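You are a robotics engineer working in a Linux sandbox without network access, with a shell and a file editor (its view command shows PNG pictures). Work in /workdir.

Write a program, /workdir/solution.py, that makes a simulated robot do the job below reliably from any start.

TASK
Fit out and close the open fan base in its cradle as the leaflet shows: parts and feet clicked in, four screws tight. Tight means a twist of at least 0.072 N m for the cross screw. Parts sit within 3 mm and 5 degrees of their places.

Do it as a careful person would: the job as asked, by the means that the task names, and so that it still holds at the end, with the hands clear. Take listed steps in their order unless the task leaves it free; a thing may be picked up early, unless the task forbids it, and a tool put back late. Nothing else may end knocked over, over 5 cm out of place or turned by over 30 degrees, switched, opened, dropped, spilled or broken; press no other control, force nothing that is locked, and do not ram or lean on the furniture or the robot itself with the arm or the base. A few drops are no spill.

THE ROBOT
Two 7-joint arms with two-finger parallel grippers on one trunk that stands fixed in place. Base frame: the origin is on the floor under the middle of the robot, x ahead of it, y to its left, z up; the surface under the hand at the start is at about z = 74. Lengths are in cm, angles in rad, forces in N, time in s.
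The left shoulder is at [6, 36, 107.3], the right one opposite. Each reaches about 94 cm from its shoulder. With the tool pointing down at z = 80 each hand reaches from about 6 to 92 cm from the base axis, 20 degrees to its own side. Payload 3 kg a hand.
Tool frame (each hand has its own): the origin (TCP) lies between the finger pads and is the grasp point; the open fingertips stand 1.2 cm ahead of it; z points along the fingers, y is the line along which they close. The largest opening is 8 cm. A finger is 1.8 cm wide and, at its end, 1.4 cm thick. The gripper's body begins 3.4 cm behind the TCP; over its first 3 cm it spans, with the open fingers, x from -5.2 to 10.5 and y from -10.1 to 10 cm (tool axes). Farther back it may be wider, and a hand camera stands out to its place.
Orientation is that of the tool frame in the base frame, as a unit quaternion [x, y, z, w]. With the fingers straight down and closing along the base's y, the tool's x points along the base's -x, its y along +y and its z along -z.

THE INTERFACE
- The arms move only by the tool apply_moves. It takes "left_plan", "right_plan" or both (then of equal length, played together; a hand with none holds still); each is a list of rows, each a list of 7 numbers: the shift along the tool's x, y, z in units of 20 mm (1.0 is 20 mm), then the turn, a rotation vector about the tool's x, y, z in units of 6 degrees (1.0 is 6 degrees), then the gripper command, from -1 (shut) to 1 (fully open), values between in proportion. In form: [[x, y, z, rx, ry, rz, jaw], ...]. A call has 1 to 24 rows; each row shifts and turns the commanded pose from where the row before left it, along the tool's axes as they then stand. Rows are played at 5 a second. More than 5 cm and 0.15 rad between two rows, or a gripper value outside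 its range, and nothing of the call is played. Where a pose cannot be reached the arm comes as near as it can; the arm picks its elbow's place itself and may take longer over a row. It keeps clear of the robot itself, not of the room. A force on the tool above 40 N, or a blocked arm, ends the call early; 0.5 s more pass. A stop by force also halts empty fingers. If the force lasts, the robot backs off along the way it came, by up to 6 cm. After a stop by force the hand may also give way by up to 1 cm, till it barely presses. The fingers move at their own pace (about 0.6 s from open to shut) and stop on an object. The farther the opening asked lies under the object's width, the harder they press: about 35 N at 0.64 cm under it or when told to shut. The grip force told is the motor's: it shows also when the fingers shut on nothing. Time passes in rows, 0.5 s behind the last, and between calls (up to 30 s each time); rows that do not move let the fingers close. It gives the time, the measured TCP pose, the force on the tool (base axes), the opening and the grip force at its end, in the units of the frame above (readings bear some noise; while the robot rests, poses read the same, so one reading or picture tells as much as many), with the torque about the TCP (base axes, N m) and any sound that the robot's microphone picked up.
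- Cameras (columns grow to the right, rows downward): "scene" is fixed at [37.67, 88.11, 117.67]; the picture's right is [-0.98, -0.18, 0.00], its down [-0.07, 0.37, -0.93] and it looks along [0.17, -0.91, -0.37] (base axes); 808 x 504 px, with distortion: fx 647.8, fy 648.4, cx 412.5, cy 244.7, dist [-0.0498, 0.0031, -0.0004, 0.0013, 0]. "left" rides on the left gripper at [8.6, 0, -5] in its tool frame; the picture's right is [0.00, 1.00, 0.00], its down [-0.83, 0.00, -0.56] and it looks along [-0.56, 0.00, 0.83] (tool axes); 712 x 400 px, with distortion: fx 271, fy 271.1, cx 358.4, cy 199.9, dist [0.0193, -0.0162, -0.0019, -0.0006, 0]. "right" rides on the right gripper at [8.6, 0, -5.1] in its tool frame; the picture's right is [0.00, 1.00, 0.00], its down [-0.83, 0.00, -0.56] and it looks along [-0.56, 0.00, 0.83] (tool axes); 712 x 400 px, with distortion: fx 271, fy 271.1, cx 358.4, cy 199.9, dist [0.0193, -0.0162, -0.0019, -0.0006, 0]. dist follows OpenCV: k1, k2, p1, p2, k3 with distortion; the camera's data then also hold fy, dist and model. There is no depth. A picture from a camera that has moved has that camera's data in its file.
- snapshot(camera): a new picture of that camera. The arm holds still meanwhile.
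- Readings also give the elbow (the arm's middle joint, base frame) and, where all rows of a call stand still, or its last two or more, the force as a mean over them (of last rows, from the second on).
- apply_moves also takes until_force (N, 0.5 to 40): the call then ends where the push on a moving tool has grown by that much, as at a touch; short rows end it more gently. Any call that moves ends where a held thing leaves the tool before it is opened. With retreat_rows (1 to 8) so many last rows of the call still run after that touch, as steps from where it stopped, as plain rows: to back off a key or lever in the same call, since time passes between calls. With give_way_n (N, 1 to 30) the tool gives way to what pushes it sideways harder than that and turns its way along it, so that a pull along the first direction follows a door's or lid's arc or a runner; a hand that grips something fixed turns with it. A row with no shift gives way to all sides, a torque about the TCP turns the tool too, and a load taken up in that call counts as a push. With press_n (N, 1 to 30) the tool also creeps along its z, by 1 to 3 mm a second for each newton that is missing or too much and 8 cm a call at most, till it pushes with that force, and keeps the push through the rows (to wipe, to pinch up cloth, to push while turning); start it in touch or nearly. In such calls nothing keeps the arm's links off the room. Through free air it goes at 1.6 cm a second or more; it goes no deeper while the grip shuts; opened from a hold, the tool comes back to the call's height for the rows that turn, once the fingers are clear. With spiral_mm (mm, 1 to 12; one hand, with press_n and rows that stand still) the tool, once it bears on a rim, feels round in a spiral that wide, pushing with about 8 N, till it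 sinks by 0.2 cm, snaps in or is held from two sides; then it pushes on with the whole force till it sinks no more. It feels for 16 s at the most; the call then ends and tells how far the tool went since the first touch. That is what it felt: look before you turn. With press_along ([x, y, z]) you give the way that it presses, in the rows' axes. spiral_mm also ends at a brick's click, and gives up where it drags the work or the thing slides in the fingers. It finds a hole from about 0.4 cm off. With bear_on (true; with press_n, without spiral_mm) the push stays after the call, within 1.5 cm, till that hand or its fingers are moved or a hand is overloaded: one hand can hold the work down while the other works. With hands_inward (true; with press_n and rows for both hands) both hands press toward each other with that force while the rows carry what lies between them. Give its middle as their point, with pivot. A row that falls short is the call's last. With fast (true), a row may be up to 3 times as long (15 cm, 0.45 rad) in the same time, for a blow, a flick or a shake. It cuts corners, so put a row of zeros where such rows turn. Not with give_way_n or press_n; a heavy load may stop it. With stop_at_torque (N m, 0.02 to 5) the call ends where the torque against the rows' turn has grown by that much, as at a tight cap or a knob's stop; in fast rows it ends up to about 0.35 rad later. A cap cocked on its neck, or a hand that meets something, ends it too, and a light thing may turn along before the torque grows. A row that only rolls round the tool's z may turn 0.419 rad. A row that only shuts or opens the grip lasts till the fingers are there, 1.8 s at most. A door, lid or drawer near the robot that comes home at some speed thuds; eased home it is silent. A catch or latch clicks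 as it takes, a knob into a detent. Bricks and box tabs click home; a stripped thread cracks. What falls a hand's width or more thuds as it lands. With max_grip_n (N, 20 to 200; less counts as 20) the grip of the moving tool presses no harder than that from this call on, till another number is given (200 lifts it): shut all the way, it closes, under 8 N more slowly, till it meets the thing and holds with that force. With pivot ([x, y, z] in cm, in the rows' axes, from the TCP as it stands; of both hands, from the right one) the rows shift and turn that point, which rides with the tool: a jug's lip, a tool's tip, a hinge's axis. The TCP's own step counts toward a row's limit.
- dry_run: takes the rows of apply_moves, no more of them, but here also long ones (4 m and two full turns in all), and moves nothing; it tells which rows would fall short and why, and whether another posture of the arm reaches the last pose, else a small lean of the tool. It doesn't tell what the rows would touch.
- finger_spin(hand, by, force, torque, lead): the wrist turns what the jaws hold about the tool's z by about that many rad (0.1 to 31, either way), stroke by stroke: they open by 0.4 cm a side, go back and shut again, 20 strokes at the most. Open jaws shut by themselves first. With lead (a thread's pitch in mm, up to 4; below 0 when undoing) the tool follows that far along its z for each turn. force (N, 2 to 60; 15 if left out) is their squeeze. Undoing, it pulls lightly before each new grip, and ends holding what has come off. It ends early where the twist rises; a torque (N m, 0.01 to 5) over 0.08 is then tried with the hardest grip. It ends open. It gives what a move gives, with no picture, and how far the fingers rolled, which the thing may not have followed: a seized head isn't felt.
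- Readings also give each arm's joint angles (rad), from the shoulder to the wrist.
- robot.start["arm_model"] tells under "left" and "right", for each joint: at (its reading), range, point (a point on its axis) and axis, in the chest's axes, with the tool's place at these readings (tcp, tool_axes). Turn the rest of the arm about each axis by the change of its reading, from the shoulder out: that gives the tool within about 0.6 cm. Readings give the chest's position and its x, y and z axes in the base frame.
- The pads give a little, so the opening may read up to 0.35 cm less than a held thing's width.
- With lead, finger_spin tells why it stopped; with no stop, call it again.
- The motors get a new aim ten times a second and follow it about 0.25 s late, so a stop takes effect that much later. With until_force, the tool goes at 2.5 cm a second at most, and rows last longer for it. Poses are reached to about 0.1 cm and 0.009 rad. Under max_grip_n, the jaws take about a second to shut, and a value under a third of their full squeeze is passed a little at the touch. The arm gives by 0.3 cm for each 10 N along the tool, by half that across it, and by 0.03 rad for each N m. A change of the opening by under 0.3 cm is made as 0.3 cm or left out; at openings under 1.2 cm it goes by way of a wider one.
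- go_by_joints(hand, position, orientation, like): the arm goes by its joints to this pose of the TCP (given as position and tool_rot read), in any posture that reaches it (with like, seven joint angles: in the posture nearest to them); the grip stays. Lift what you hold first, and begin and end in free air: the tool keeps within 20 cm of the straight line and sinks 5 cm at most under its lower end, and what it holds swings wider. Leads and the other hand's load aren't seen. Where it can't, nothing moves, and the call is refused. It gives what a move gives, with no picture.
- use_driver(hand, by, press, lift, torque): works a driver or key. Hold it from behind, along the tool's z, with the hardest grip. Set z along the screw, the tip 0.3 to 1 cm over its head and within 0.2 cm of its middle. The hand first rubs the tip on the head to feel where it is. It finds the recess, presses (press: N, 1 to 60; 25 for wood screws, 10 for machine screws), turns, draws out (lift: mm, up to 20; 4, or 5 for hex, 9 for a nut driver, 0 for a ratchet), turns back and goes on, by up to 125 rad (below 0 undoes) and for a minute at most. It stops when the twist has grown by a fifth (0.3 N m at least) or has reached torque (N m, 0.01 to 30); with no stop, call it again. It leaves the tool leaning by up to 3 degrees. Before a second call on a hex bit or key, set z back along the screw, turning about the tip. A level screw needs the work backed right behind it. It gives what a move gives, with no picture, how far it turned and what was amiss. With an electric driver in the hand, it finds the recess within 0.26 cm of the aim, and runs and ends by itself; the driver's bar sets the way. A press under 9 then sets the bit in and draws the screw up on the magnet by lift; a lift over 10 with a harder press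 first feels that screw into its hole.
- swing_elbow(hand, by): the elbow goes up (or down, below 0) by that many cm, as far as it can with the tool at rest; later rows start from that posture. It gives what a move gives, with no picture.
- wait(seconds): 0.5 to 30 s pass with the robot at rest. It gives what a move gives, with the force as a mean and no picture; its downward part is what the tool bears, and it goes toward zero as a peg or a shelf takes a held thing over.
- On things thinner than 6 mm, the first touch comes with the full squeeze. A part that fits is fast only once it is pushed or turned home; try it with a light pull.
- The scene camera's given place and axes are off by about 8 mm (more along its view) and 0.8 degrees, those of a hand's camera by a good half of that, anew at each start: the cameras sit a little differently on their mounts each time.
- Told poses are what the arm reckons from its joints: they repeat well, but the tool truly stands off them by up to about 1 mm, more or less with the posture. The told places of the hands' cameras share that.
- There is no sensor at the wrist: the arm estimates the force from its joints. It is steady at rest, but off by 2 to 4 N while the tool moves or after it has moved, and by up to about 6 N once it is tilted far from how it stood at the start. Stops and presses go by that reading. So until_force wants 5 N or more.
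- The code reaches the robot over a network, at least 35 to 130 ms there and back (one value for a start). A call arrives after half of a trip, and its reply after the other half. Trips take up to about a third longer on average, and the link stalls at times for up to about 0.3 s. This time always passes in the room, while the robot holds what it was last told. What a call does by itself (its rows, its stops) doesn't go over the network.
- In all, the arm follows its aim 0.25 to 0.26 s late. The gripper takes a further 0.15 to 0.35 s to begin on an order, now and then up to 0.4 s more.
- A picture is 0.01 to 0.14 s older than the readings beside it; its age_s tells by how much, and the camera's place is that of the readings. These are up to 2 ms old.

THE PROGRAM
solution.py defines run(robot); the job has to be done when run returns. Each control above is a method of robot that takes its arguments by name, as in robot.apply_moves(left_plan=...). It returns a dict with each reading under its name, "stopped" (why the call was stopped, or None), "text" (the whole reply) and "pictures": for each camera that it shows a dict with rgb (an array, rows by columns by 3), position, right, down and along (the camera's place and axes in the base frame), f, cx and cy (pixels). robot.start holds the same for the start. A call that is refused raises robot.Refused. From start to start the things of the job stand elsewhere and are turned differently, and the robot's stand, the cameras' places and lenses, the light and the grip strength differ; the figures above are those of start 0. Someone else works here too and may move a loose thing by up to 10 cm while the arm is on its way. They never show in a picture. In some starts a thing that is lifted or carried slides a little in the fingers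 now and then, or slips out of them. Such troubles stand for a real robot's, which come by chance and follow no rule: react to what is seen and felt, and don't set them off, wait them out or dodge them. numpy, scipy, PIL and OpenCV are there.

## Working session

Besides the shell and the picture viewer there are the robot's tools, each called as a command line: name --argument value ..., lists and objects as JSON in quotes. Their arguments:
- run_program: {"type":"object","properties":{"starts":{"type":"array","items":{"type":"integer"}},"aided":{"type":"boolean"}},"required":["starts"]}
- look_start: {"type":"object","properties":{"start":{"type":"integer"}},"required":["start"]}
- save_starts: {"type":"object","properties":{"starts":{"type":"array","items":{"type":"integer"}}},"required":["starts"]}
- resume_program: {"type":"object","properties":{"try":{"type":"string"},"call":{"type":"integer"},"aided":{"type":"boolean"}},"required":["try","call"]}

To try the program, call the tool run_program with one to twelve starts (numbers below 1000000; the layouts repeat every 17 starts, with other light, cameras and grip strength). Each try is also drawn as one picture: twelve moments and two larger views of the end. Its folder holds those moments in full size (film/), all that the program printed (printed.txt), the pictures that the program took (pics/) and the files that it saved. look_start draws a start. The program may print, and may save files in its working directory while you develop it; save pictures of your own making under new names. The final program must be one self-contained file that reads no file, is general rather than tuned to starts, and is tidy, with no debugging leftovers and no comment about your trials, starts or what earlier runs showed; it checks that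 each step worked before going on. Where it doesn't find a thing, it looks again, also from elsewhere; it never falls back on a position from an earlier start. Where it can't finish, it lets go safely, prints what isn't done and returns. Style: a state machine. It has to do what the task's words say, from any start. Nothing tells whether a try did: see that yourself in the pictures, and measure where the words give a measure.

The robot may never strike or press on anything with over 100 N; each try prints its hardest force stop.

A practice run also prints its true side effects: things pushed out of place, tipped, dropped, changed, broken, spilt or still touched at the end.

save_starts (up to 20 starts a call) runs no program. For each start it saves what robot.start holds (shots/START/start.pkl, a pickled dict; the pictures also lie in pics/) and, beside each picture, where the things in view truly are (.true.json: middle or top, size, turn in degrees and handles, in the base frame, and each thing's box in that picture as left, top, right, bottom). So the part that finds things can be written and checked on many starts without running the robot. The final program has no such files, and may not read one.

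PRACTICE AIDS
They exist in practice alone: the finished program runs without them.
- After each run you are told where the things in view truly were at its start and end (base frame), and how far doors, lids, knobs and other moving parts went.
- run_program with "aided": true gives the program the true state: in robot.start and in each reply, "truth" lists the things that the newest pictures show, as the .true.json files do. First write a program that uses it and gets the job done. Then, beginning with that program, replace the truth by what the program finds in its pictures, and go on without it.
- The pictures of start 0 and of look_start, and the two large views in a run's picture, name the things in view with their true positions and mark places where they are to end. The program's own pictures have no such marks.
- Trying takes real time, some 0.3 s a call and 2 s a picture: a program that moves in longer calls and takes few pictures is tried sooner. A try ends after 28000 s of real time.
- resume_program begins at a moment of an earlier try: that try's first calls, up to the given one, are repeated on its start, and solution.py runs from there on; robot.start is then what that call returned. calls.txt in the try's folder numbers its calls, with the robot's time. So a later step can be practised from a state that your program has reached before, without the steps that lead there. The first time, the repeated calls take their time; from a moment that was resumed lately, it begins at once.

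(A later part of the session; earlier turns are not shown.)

```bash
cd /workdir && wc -l dev/src/* && cat dev/mk.sh
```

```text
   103 dev/src/00_head.py
    56 dev/src/10_shapes.py
    99 dev/src/12_models.py
   181 dev/src/20_see.py
    73 dev/src/22_spots.py
    55 dev/src/24_fit.py
   242 dev/src/26_find.py
   346 dev/src/30_arm.py
    62 dev/src/40_plan.py
   164 dev/src/42_grasp.py
   295 dev/src/50_hands.py
   406 dev/src/60_job.py
  2082 total
#!/bin/bash
# mk.sh [final | RUNDIR CALL]
cd /workdir/dev
if [ "$1" = final ]; then cat src/*.py > ../solution.py; exit; fi
cat src/*.py rec.py > ../solution.py
if [ -n "$2" ]; then echo "RESUME=($2,'$(base64 -w0 ../runs/$1/state$2.pkl)','$(python -c "
import pickle,base64
s=pickle.load(open('/workdir/shots/0/start.pkl','rb'))
print(base64.b64encode(pickle.dumps({'arm_model':s['arm_model'],'chest position':s['chest position'],'pictures':{h:{'position':[0,0,0]} for h in('left','right')}})).decode())")')" >> ../solution.py; fi
python -c "exec(open('/workdir/solution.py').read())"
```

```bash
cd /workdir && cat dev/src/26_find.py && cat dev/t71.py
```

```text
# Scores of a sighting: beyond doubt even from afar, good enough from close by, worth a closer look.
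SURE, SEEN, MAYBE = 0.56, 0.42, 0.2


class Thing:
    """A loose thing: its shape, where it was last seen, and how sure that sighting was."""

    def __init__(self, shape, pose, score=1.0):
        self.shape, self.pose, self.score = shape, pose, score
        self.on_side = False                   # by what the fingers felt, although it looks upright

    @property
    def solids(self):
        return [self.pose(piece) for piece in self.shape.pieces]

    def covers(self, point, margin):
        hulls = (cv2.convexHull(np.float32(solid[:, :2])) for solid in self.solids)
        return any(cv2.pointPolygonTest(hull, tuple(point[:2]), True) > -margin for hull in hulls)


def likeliest(things):
    return max(things, key=lambda thing: thing.score)


def judge(shape, views, pose):
    """The shape at a pose, scored by its outline and, if it is small, by its colour.

    The rim of the open base has the plate's outline, but no bridge in it.
    """
    inside = pose(0.6 * shape.points[::3])
    shown = [view.shows(inside) for view in views]
    colour = sum(sample(v.tint(shape.colour), v.project(inside)) @ s for v, s in zip(views, shown)) / (np.sum(shown) + 1)
    doubt = 0.4 * shape.small * ramp(colour, 0.45, 0.15)
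    heights = pose(shape.corners)[:, 2]
    if shape is PLATE and heights.max() > HOLDER_TOP:
        doubt = max(0.6 * ramp(rate(BRIDGE, views, pose)[0], 0.35, 0.15), heights.min() < TABLE - 0.6)
    return Thing(shape, pose, rate(shape, views, pose)[0] * (1 - doubt))


def evidence(thing, views):
    """How long a stretch of outline speaks for a sighting, in pixels."""
    outlines = [(view, *thing.shape.outline(view, thing.pose)) for view in views]
    return (thing.score - MAYBE) * sum(weights @ view.shows(points) for view, points, _, weights in outlines)


def best_fit(shape, views, poses, shifts, blur, doubts, tries):
    """Tries each pose at each shift, and refines the likeliest."""
    rated = [(rate(shape, views, pose, shifts, blur), pose) for pose in poses]
    rated.sort(key=lambda guess: -guess[0].max())
    return likeliest(judge(shape, views, refine(shape, views, pose.moved(shifts[scores.argmax()]), doubts))
                     for scores, pose in rated[:tries] if scores.max() >= 0.6 * rated[0][0].max() - 0.01)


def locate(shape, views, ground, near, radius, turns, others=(), tries=8):
    """The likeliest way in which the shape lies on the ground near a point, where no other thing is."""
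    blur = 1.0 if radius < 1.2 else 2.0
    step = (1.2 + blur) / max(view.scale(near) for view in views)
    spots = near + lattice(*[span(-radius, radius, step)] * 2, [0])
    for other in others:
        spots = spots[(apart(spots, other.pose.p) > 0.7 * other.shape.width) | (apart(spots, near) < step)]
    spots[:, 2] -= ground.gap(spots)
    middle = np.median(spots, axis=0)
    poses = [Pose(middle - UP * (shape.corners @ R[2]).min(), R) for R in turns]
    return best_fit(shape, views, poses, spots - middle, blur, (0.5, 0.5, 0.08, 2, 2, 15), tries)


def locate_leaning(shape, views, near):
    """The shape in any attitude, about where the pictures agree on its colour."""
    shifts = lattice(*[span(-3, 3, 0.25)] * 3)
    colour = sum(sample(blurred(v.tint(shape.cue), 0.6 * v.scale(near)), v.project(near + shifts)) for v in views)
    poses = [Pose(near + shifts[colour.argmax()], R) for R in ANY_TURN]
    shifts = shifts[np.argsort(-colour)[:400]] - shifts[colour.argmax()]
    return best_fit(shape, views, poses, shifts, 3.0, (0.5, 0.5, 0.5, 15, 15, 15), 24)


def locate_askew(views, ground, near):
    """The plate however it may have come to rest round a point, also across the rim or against the cradle."""
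    underside = np.vstack([PLATE_EDGE[::2] * share for share in (1, 0.8, 0.6, 0.3)]) + PLATE.tip
    tilts = Rotation.from_rotvec(lattice(*[span(-45, 45, 7.5)] * 2, [0]), degrees=True).as_matrix()
    poses = []
    for turns in (tilts @ rot('Z', yaw) for yaw in YAWS):
        for spot in at_height(near, 0) + lattice(*[span(-12, 12, 1.5)] * 2, [0]):
            heights = -ground.clearance(underside, spot, turns, 0)
            poses.append(Pose(at_height(spot, heights.min()), turns[heights.argmin()]))
    shifts = lattice(*[span(-0.6, 0.6, 0.4)] * 2, [0])

    def merit(pose):
        return rate(PLATE, views, pose, shifts, 5.0).max() * np.mean([view.sees(pose(PLATE_EDGE)) for view in views])
    poses = [refine(PLATE, views, pose @ Pose.level(0, 0, yaw), (1, 1, 1, 8, 8, 8), reaches=np.geomspace(16, 1.5, 13))
             for pose in sorted(poses, key=merit)[-60:] for yaw in (0, 180)]
    return max((judge(PLATE, views, pose) for pose in poses), key=lambda thing: evidence(thing, views))


def identify(shape, views, ground, near, others):
    """locate for close pictures, with an ever wider search while there is doubt.

    A part that has tumbled has much the same outline on several faces; its marks tell which is up.
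    """
    best = locate(shape, views, ground, near, 0.7 + 0.1 * shape.width, shape.turns, others)
    enough = SEEN + 0.05 if shape in (SCREW, FOOT) else 0.62
    if best.score < enough:
        best = likeliest([best, locate(shape, views, ground, near, 3.0, shape.turns, others)])
    if best.score < enough and shape is PLATE:
        best = likeliest([best, locate_askew(views, ground, near)])
    if best.score < enough and not shape.small:
        poses = [best.pose.moved(turn=np.radians(turn)) for turn in lattice(*[span(-24, 24, 6)] * 2, [-6, 0, 6])]
        shifts = lattice(*[span(-2, 2, 0.4)] * 2, span(-2.4, 2.4, 0.6))
        tilted = best_fit(shape, views, poses, shifts, 3.0, (0.5, 0.5, 0.5, 8, 8, 8), 12)
        best = best if ground.gap(tilted.pose.p) < -1.5 else likeliest([best, tilted])
    if best.score < enough and shape in PARTS:
        tumbled = likeliest([locate(shape, views, ground, near, 3.0, ON_A_SIDE, others),
                             locate_leaning(shape, views, near)])
        taken = ground.gap(tumbled.pose.p) < 0 or any(other.covers(tumbled.pose.p, 0) for other in others)
        tumbled.score -= 0.06 + 0.2 * taken
        best = likeliest([best, tumbled])
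        size, turns = np.ptp(shape.corners, axis=0), Rotation.create_group('O').as_matrix()
        poses = [best.pose @ Pose(R=R) for R in turns if np.allclose(abs(R) @ size, size, 0.15)]
        twins = [judge(shape, views, refine(shape, views, pose, (0.2, 0.2, 0.2, 3, 3, 3))) for pose in poses]
        best.pose = max(twins, key=lambda twin: evidence(twin, views) * (1 + 0.05 * twin.pose.R[2, 2])).pose
    return best


def recheck(shape, views, pose, doubts):
    """The shape near a pose where it is expected; doubts in cm and degrees."""
    shifts = lattice(*(span(-2 * d, 2 * d, 0.1) if d > 0.05 else [0] for d in doubts[:3]))
    start = pose.moved(shifts[rate(shape, views, pose, shifts, 1.0).argmax()])
    pose = refine(shape, views, start, doubts, pose, reaches=(3, 2, 2, 1.5))
    return Thing(shape, pose, rate(shape, views, pose)[0])


def follow_load(load, hold, view, height_known=False):
    """How a thing, taken with some hold, sits in the fingers now. A slide is believed only where it fits clearly better."""
    frame = Pose(view.tool.p, rot('Z', heading(view.tool.R[:, 1]) - 90))
    shape, views = load.shape, [view.in_frame(frame)]
    hand = views[0].tool
    rolls = {SCREW: span(-20, 20, 4), PLATE: [0]}.get(shape, span(-5, 5, 5))
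    wobble = 0.2 + max(rolls) / 8
    last, first = hand @ load.pose, hand @ hold
    first = first.moved(height_known * UP * (last(shape.tip) - first(shape.tip)))
    last, first = (recheck(shape, views, pose, (0.08, 0.08, 0.01, wobble, 0.3, 0.3)) for pose in (last, first))
    stayed = likeliest([last, first])
    shifts = lattice(span(-0.9, 0.9, 0.1), [0], [0] if height_known else span(-0.8, 0.8, 0.1))
    pads = Pose(hand(0.8 * UP))
    guesses = []
    for turn in lattice(span(-12, 12, 4 if shape.small else 2), rolls):
        pose = pads @ Pose(R=rot('YX', *turn)) @ pads.inv() @ first.pose
        scores = rate(shape, views, pose, shifts, 1.0)
        guesses.append((scores.max() - np.abs(turn).sum() / 500, pose.moved(shifts[scores.argmax()])))
    doubts = 0.3, 0.05, 0.01 if height_known else 0.3, wobble, 4, 0.3
    poses = [refine(shape, views, pose, doubts, reaches=(3, 2, 2, 1.5))
             for _, pose in sorted(guesses, key=lambda guess: -guess[0])[:3]]
    poses += [refine(shape, views, first.pose.moved(shift), doubts, reaches=np.geomspace(12, 1.5, 10))
              for shift in lattice([-0.6, 0, 0.6], [0], [-0.6, 0, 0.6]) if not shape.small]
    slid_to = likeliest(Thing(shape, pose, rate(shape, views, pose)[0]) for pose in poses)
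    best = slid_to if slid_to.score > max(stayed.score + 0.07, 0.38) else stayed
    return Thing(shape, hand.inv() @ best.pose, best.score)


def lean_of(hold):
    """The pitch of the hand at which a thing that it holds in some pose stands upright."""
    return np.degrees(np.arctan2(-hold.R[0, 2], -hold.R[2, 2]))


def follow_driver(load, view):
    """Like follow_load. The screwdriver may have swung far; the longest stretch of matching outline tells where to."""
    views, lean = [view.in_frame(view.tool)], lean_of(load.pose)

    def merit(thing):
        moved = np.linalg.norm(thing.pose.inv()(PADS) - load.pose.inv()(PADS))
        return evidence(thing, views) - 1.5 * abs(lean_of(thing.pose) - lean) - 20 * moved

    def swung(pose, pitch, roll, step, blur):
        pose = Pose(PADS, rot('YXY', pitch, roll, -lean_of(pose))) @ Pose(-PADS) @ pose
        shifts = lattice(span(-0.7, 0.7, step), [0], span(-0.7, 0.7, step))
        scores = rate(DRIVER, views, pose, shifts, blur)
        return Thing(DRIVER, pose.moved(shifts[scores.argmax()]), (1 + blur / 5) * scores.max())

    def best_of(guesses, count, *poses):
        poses = [*poses, *(guess.pose for guess in sorted(guesses, key=merit)[-count:])]
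        poses = [refine(DRIVER, views, pose, (0.2, 0.1, 0.2, 2, 2, 2), reaches=(3, 3, 2, 2, 1.5)) for pose in poses]
        return max((Thing(DRIVER, pose, rate(DRIVER, views, pose)[0]) for pose in poses), key=merit)
    best = best_of([swung(load.pose, *turn, 0.15, 2.0) for turn in lattice(span(-100, 100, 2.5), [-5, 0, 5])], 8, load.pose)
    best = best_of([swung(best.pose, lean_of(best.pose) + turn, 0, 0.1, 1.0) for turn in span(-4, 4, 0.5)], 4, best.pose)
    end_on = lean < -30 and abs(lean_of(best.pose) - lean) < 25
    return Thing(DRIVER, load.pose, best.score) if end_on else best


class Survey:
    """Several pictures of the bench, searched together for loose things up to some height."""
    CELL = 0.3

    def __init__(self, views, cradle, ground, lost, ceiling):
        self.views, self.lost, self.ceiling = views, lost, ceiling
        xs, ys = np.arange(-26, 25.3, self.CELL), np.arange(-40, 34, self.CELL)
        self.grid = cradle(lattice(xs, ys, [0])).reshape(len(xs), len(ys), 3)
        self.grid[..., 2] -= ground.gap(self.grid)
        self.layers = []
        for view in views:
            view.ground = ground
        for points in (self.grid + 0.4 * UP, self.grid + 1.2 * UP, self.grid + 2.4 * UP):
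            weights = np.array([v.shows(points) * (25 / np.linalg.norm(points - v.camera.p, axis=-1)) ** 3 for v in views])
            self.layers.append(([np.float32(v.project(points)) for v in views], weights / (weights.sum(0) + 0.1)))

    def near_loss(self, points):
        return self.lost is not None and apart(points, self.lost) < 12

    def peaks(self, shape):
        """The places that look like the shape in all pictures, the likeliest first."""
        heat = np.max([sum(np.sqrt(np.maximum(sample(view.tint(shape.cue), p), 0)) * w
                           for view, p, w in zip(self.views, *layer)) ** 2 for layer in self.layers], axis=0)
        heat *= (self.grid[..., 2] < (TABLE if shape is PLATE else self.ceiling) + 0.1) | self.near_loss(self.grid)
        sigma = 0.25 * shape.width / self.CELL
        heat = blurred(np.float32(heat), sigma) - 0.8 * blurred(np.float32(heat), 4 * sigma)
        top = (heat == cv2.dilate(heat, np.ones((7, 7), np.uint8))) & (heat > 0.12)
        return self.grid[top][np.argsort(-heat[top] * (1 + self.near_loss(self.grid[top])))]

    def find(self, shape, count, ground, others, decoys):
        """Candidates for some things of a shape besides the other things, the likeliest first.

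        Decoys are places known to look like the shape.
        """
        def suspicion(point):
            return sum(apart(point, decoy) < 0.5 + shape.width / 3 for decoy in decoys)
        peaks = [p for p in self.peaks(shape) if not any(thing.covers(p, 0.3) for thing in others)]
        order = np.argsort([rank + 8 * suspicion(peak) for rank, peak in enumerate(peaks)])
        found = []
        for rank in order[:count + (16 if shape is SCREW else 10)]:
            if sum(thing.score > SURE for thing in found) >= count:
                break
            views = [v for v in self.views if v.shows(peaks[rank] + ring(0.3, 0.8, 4)).all()]
            views.sort(key=lambda v: np.linalg.norm(v.camera.p - peaks[rank]))
            if views and not any(thing.score > SURE and thing.covers(peaks[rank], 0.5) for thing in found):
                thing = locate(shape, views[:5], ground, peaks[rank], 0.6 + 0.12 * shape.width, shape.turns, tries=4)
                if shape not in (SCREW, FOOT):
                    thing.score = max(thing.score, 0.3 + thing.score / 3 - rank / 40)
                thing.score -= 0.08 * suspicion(thing.pose.p)
                found += [thing] if thing.score > MAYBE else []
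        found.sort(key=lambda thing: -thing.score - 0.1 * self.near_loss(thing.pose.p))
        return [thing for i, thing in enumerate(found)
                if not any(other.covers(thing.pose.p, 0.3 if other.shape.small else 0.8) for other in found[:i] + others)]
from off import *
import re
def inks(views,pose):
    patch = pose(lattice(span(-0.5, 0.5, 0.05), span(-1.2, 1.2, 0.05), [0.87])); out=[]
    for view in views:
        c=unit(view.camera.p - patch.mean(0)) @ pose.R[:, 2]
        if c > 0.3 and view.shows(patch).mean() > 0.9:
            red = np.float32(sample(view.image[..., 0], view.project(patch)).reshape(21, -1))
            paper = cv2.morphologyEx(red, cv2.MORPH_CLOSE, np.ones((1, 11)))
            out.append((c,np.percentile(1 - red / (paper + 1e-3), 85)))
    return out
rows=[]
for f in sorted(glob.glob('/workdir/runs/03[1-9]_start*/log.txt')):
    run=f.split('/')[-2]; L=open(f).read().splitlines(); k=0
    for a,l in zip(L,L[1:]):
        if 'inspect capacitor True' in l:
            ns=eval(re.findall(r'locate (\[.*?\])',a)[0]); p,r=[np.array(x.split(),float) for x in re.findall(r'\[(.*?)\]',l)]
            V=list(some_views(run,lambda l:l['n'] in ns).values()); pose=Pose(p,rot('ZYX',*r))
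            g=Ground(Pose(*V[0].log['cradle']))
            for v in V: v.ground=g
            rows.append((run,ns[-1],k,p[2],pose.tilt,[inks(V,pose@Pose(R=rot('Y',t))) for t in (0,90,180,270)])); k+=1
pickle.dump(rows,open('/tmp/ink.pkl','wb'))
F=[r for r in rows if r[2]==0]
print('top',np.sort([np.median([i for c,i in r[5][0]]) for r in F]).round(2))
print('top single',np.sort([i for r in F for c,i in r[5][0]]).round(2)[:12])
print('sides',np.sort([i for r in F for s in r[5][1:] for c,i in s]).round(2)[-25:])
for r in rows:
    if r[2]: print(r[0],r[1],'z%.1f tilt %d'%r[3:5],[[round(float(i),2) for c,i in s] for s in r[5]])
```

```bash
cd /workdir && cat dev/src/50_hands.py
```

```text
# ---------------------------------------------------------------------------------- handling

NUDGES = np.vstack([np.zeros((2, 3)), ring(0.13, 0, 6)[[0, 3, 1, 4, 2, 5]], ring(0.25, 0, 2)])


class Bench:
    """What is known of the bench, and the ways of looking at and handling the things on it."""

    def __init__(self, robot):
        self.robot = robot
        self.arms = [Arm(robot, 'left'), Arm(robot, 'right')]
        self.cradle = self.base = None
        self.things = []                       # loose on the bench
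        self.fitted = []                       # in the base, with poses in its frame
        self.lost = None                       # where a thing went missing
        self.blocker = None                    # a thing that has to be moved out of the way
        self.doubted = []                      # things that may no longer be where they were seen
        self.misses = []                       # grasps that failed
        self.maps = {}

    @property
    def carrier(self):
        return next((arm for arm in self.arms if arm.load), None)

    def count(self, shape):
        return sum(thing.shape is shape for thing in self.fitted)

    def loose(self, shape):
        return [thing for thing in self.things if thing.shape is shape]

    def others(self, thing=None):
        """The other things, loose or fitted, but for the plate."""
        placed = [Thing(part.shape, self.base @ part.pose) for part in self.fitted]
        return [other for other in self.things + placed if other is not thing and other.shape is not PLATE]

    def free_holes(self, holes):
        free = [all(apart(part.pose.p, hole) > 1 for part in self.fitted) for hole in holes]
        return holes[free] + PLATE_TOP * UP

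    def round_marks(self):
        return np.vstack([self.base(PLATE_HOLES), self.cradle(np.vstack([DOTS, SCREW_RACK, FOOT_RACK])),
                          *(plate.pose(PLATE_HOLES) for plate in self.loose(PLATE))])

    def ground(self, things=None):
        things = self.things if things is None else things
        key = self.cradle, self.base, *(thing.pose for thing in things + self.fitted)
        if key not in self.maps:
            solids = [s for thing in things for s in thing.solids]
            solids += [self.base(s) for part in self.fitted for s in part.solids]
            self.maps = dict(list(self.maps.items())[-3:])
            self.maps[key] = Ground(self.cradle, self.count(PLATE), solids)
        return self.maps[key]

    def ground_round(self, thing):
        return self.ground([other for other in self.things if other is not thing])

    def support(self, shape):
        """What a thing of this shape may lie on."""
        return Ground(self.cradle, closed=True) if shape is PLATE else self.ground(self.loose(PLATE))

    def park(self, arm):
        if not arm.parked:
            arm.raise_elbow()
            arm.follow(arm.route(self.ground(), arm.rest, np.zeros(3), arm.jaw))
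            arm.untwist()
            arm.raise_elbow()
            arm.parked = True

    def travel(self, arm, pos, angles, opening=0.0):
        """Only one arm is over the bench at a time."""
        self.park(self.arms[arm is self.arms[0]])
        arm.parked, self.cradle = False, arm.cradle or self.cradle
        via = detour(self.cradle, arm.pos, pos) if arm.load and arm.load.shape.small else ()
        arm.follow(arm.route(self.ground(), pos, angles, opening, via), opening=opening)

    def look(self, arm, pos, angles):
        self.travel(arm, pos, angles, 0.0 if arm.load else 8.0)
        return arm.shoot()

    def look_down_at(self, arm, point, angles, distance):
        pos = within_reach(arm, point - sight_line(angles, 0, -15) * distance - hand_rot(angles) @ CAMERA.p, angles)
        free = arm.headroom(self.ground(), pos, angles, 0.0 if arm.load else 8.0)
        return self.look(arm, pos + UP * max(0, 1 - free), angles)

    def look_closely(self, point, ground, zoom, used_yaws):
        """Pictures of a place from a side that has not been used yet; none if no hand gets there."""
        plans = [plan_looks(arm, ground, point, zoom, used_yaws) for arm in self.arms]
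        cost, arm, stations, angles = min(plans, key=lambda plan: plan[0])
        used_yaws.append(angles[0])
        views = [self.look(arm, pos, angles) for pos in stations if cost < np.inf]
        for view in views:
            view.ground = ground
        return views

    def inspect(self, thing):
        """Measures a thing from close by, from a second side if need be. False if it is not there."""
        shape, yaws, first = thing.shape, [], None
        for _ in range(2):
            views = self.look_closely(thing.pose.p, self.ground_round(thing), 1 if shape.small else 1.7, yaws)
            if not views:
                break
            seen = identify(shape, views, self.support(shape), thing.pose.p, self.others(thing))
            again = first and abs(wrap(yaws[1] - yaws[0])) > 50 and np.linalg.norm(first.pose.p - seen.pose.p) < 0.4
            if seen.score > SEEN or (again and seen.score + first.score > 0.7):
                level = Pose(seen.pose.p, rot('ZY', seen.pose.yaw, 90 * thing.on_side))
                thing.pose = level if seen.pose.tilt < 6 else seen.pose
                if shape is SCREW:
                    thing.pose = thing.pose.moved(UP * max(0, TABLE - thing.pose(shape.corners)[:, 2].min()))
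                return True
            if seen.score < 0.3:
                break
            first = seen
        return False

    def confirm(self, thing):
        if not self.inspect(thing):
            self.things.remove(thing)
            self.lost = thing.pose.p
            raise Trouble(f'the {thing.shape.name} is not where it was')
        return thing

    def fetch(self, shape):
        """The handiest loose thing of a shape, freshly measured."""
        arm = min(self.arms, key=lambda arm: arm.parked)
        return self.confirm(min(self.loose(shape), key=lambda thing: thing.pose.tilt + apart(thing.pose.p, arm.shoulder)))

    def track_base(self, views):
        """The base has play in its cradle: finds it anew by its open holes. Gives how many were seen."""
        kind, holes = ('eye', self.free_holes(PLATE_HOLES)) if self.count(PLATE) else ('boss', BOSSES)
        sightings = find_spots(views, kind, self.base, holes, 0.9)
        change, good = solve(lambda x: misses(sightings, slid(self.base, *x[:3]).moved(x[3] * UP)),
                             np.array([0.3, 0.3, 0.03, 0.02]))
        self.base = slid(self.base, *change[:3])
        return good

    def look_at_ends(self, arm, angles, reach, distance):
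        ends = sorted(self.base([(0, reach, RIM_TOP), (0, -reach, RIM_TOP)]), key=lambda end: apart(end, arm.pos))
        return [self.look_down_at(arm, end, angles, distance) for end in ends]

    def measure_base(self, arm, angles):
        if not any(self.track_base(self.look_at_ends(arm, angles, 9.8, distance)) >= 3 for distance in (10.5, 14)):
            raise Trouble('the bosses of the base were not seen')

    def picks(self, thing, upright=True, arms=None):
        """The ways to take a thing. Those that are like a failed one cost more."""
        ground = self.ground_round(thing)
        return self.weighed([pick for arm in arms or self.arms for pick in plan_picks(arm, ground, thing, upright)])

    def weighed(self, picks):
        def alike(one, other):
            return apart(one.pos, other.pos) < 1.5 and abs(wrap(one.angles[0] - other.angles[0], 180)) < 35
        return [pick._replace(cost=pick.cost + 3 * sum(alike(pick, miss) for miss in self.misses)) for pick in picks]

    def take(self, thing, pick):
        arm, shape, pose = pick.arm, thing.shape, thing.pose
        self.misses.append(pick)
        self.travel(arm, pick.pos + 2.5 * UP, pick.angles, pick.opening)
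        view = arm.shoot()
        view.ground = self.ground_round(thing)
        if view.shows(pose(shape.points)).mean() > 0.6:
            seen = recheck(shape, [view], pose, (0.12, 0.12, 0.01, 0.05, 0.05, 0.5))
            if seen.score < 0.25:
                raise Trouble(f'the {shape.name} has moved')
            pose = seen.pose if seen.score > SEEN else pose
        tool = pose @ pick.hold.inv()
        arm.settle(tool.p + 2.5 * UP, hand_angles(tool.R, pick.angles[0]))
        arm.touch(2.5, force=8)
        if arm.tool.p[2] > tool.p[2] + 0.3:
            self.doubted = [other for other in self.things if other is not thing and other.covers(pose.p, 13)]
            raise Trouble(f'the fingers met something on their way to the {shape.name}')
        if arm.tool.p[2] > tool.p[2] + 0.15:
            arm.go(at_height(arm.pos, arm.tool.p[2] + 0.05))
        off = tool.R.T @ (tool.p - arm.tool.p)
        arm.grip(max(pick.width + 0.3, 1.3), max(pick.width - 0.1, 1.3), 0.0)
        thing.on_side = shape is CAPACITOR and thing.pose.tilt < 6 and 1.6 < arm.width < 1.8
        odd = pick.lean is not None and abs(arm.width - pick.width) > 0.15 + 0.06 * pick.width
        if arm.width < 0.3 or odd or thing.on_side:
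            arm.grip(pick.opening)
            raise Trouble(f'the fingers did not get hold of the {shape.name}')
        self.misses.pop()
        self.things.remove(thing)
        arm.pick, arm.load = pick._replace(width=arm.width), Thing(shape, pick.hold.moved(off * [1, 0, 1]))
        arm.rise(1.5, step=0.5)

    def let_go(self, arm):
        self.things.append(Thing(arm.load.shape, arm.tool @ arm.load.pose))
        arm.release()

    def set_down(self, arm, pos, angles):
        """Lowers the load till it bears. A screwdriver that meets the bench tip first turns in the fingers."""
        lowest = (Pose(pos, hand_rot(angles)) @ arm.load.pose)(arm.load.shape.corners)[:, 2].min()
        height = (1.5 if arm.load.shape.small else 2.5) + max(0, TABLE - lowest)
        self.travel(arm, pos + height * UP, angles)
        arm.touch(height + 1.0, force=11 if arm.load.shape is DRIVER else 6)
        self.let_go(arm)

    def sight(self, arm, mouth, height, back):
        """A picture with the load held above and behind an opening."""
        pos, angles = arm.placing(mouth)
        pos = pos + rot('Z', angles[0]) @ [back, 0, height]
        return self.look(arm, pos + UP * max(0, 0.2 - self.ground().room(pos, angles, arm.width)), angles)

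    def offer(self, arm, mouth, nudge=(0, 0, 0)):
        """Lowers the load's tip into an opening till it touches. Gives how deep it went.

        The mouth is the pose of the tip at the opening's top.
        """
        pos, angles = arm.placing(mouth)
        arm.settle(pos + 0.35 * UP + rot('Z', angles[0]) @ nudge, angles)
        arm.touch(1.6)
        return mouth.p[2] - arm.tip[2]

    def plain_spots(self, hole, yaw, radius):
        """Spots round a hole, and how cluttered each is, with the strip behind it as a hand at some yaw sees it."""
        spots = hole + np.vstack([ring(distance, 0, 16) for distance in (1.5, 2.5, 3.5)])
        ahead = rot('Z', yaw)[:, 0]
        patches = spots[:, None] + np.vstack([ring(0.3, 0, 12), ring(radius, 0, 24), ring(0.6, 0, 6) + ahead,
                                              ring(0.6, 0, 6) + 2 * ahead])
        uneven = np.abs(self.ground().gap(patches)) > 0.05
        marked = apart(patches[:, :, None], self.round_marks()).min(-1) < 0.7
        return spots, np.mean(uneven | marked, axis=1) + apart(spots, hole) / 100

    def probe(self, arm, mouth):
        """Learns how the load sits in the fingers: its tip touches a plain spot, and is then looked at against it."""
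        pos, angles = arm.placing(mouth)
        spots, clutter = self.plain_spots(mouth.p, angles[0], 0.5 + arm.load.shape.width / 2)
        places = pos + spots - mouth.p
        cost = clutter + ramp(self.ground().room(places, angles, arm.width, 1), 0.5, -0.5)
        self.travel(arm, places[cost.argmin()] + UP, angles)
        if not arm.touch(1.8, force=5):
            raise Trouble(f'the {arm.load.shape.name} sits too deep in the fingers')
        if arm.tip[2] > mouth.p[2] + 0.2:
            arm.touch(0.9)                     # an early stop may be no more than noise in the force
        arm.tip_is_at(mouth.p[2])
        arm.rise(0.6)
        arm.load = follow_load(arm.load, arm.pick.hold, arm.shoot(), height_known=True)

    def stick_in(self, arm, hole, turn, depth):
        """Puts a screw or a foot into a hole of the plate or the rack. A foot has to click."""
        in_plate, pushes = hole[2] > HOLDER_TOP, 0

        def expected():
            return Pose((self.base if in_plate else arm.cradle)(hole), turn)
        for nudge in NUDGES:
            self.probe(arm, expected())
            view = self.sight(arm, expected(), 0.5, 0.55 + arm.load.shape.width / 2)
            if in_plate:
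                self.track_base([view])
            seen = find_spot(view, 'eye' if in_plate else 'hole', Pose(), expected().p, 0.45)
            sunk = self.offer(arm, expected() if seen is None else Pose(seen, turn), nudge)
            if sunk > depth and arm.load.shape is FOOT:
                arm.push_home()
                pushes += 1
            if arm.clicked or (sunk > depth and arm.load.shape is SCREW):
                return
            arm.rise(1.6)
            if pushes == 2:
                break
        raise Trouble(f'the {arm.load.shape.name} did not go into its hole')

    def plan_racking(self, picks, ground, thing=None):
        """A way to stand a screw in a free hole of the rack, or None."""
        free = [hole for hole in self.cradle(SCREW_RACK)
                if all(apart(hole, other.pose.p) > (0.5 if other is thing else 2.5) for other in self.things)]
        return plan_move(picks, ground, SCREW, np.array(free) - 0.2 * UP, most_lean=66) if free else None

    def rack(self, move):
        hole = SCREW_RACK[apart(self.cradle(SCREW_RACK), move.spot).argmin()]
        self.stick_in(move.pick.arm, hole, move.turn, 0.15)
        self.things.append(Thing(SCREW, Pose(self.cradle(hole) + 0.1 * UP)))
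        move.pick.arm.release()

    def shift(self, thing):
        """Moves a thing to where it is out of the way and easier to take, and turns it toward upright."""
        ground = self.ground_round(thing)
        move = self.plan_racking(self.picks(thing), ground, thing) if thing.shape is SCREW else None
        if move:
            self.take(thing, move.pick)
            return self.rack(move)
        picks = self.picks(thing, thing.pose.tilt < 6)
        if thing.shape.small:
            picks += self.weighed([pick for arm in self.arms for pick in plan_scoops(arm, ground, thing)])
        move = plan_move(picks, ground, thing.shape, free_spots(self.cradle, ground, thing))
        if move:
            self.take(thing, move.pick)
            return self.set_down(move.pick.arm, move.pos, move.angles)
        self.blame_neighbour(thing)

    def blame_neighbour(self, thing):
        near = [other for other in self.things
                if other is not thing and other.shape.small and apart(other.pose.p, thing.pose.p) < 12]
        self.blocker = min(near, key=lambda other: apart(other.pose.p, thing.pose.p), default=None)
        raise Trouble(f'no hand can take the {thing.shape.name}')
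```

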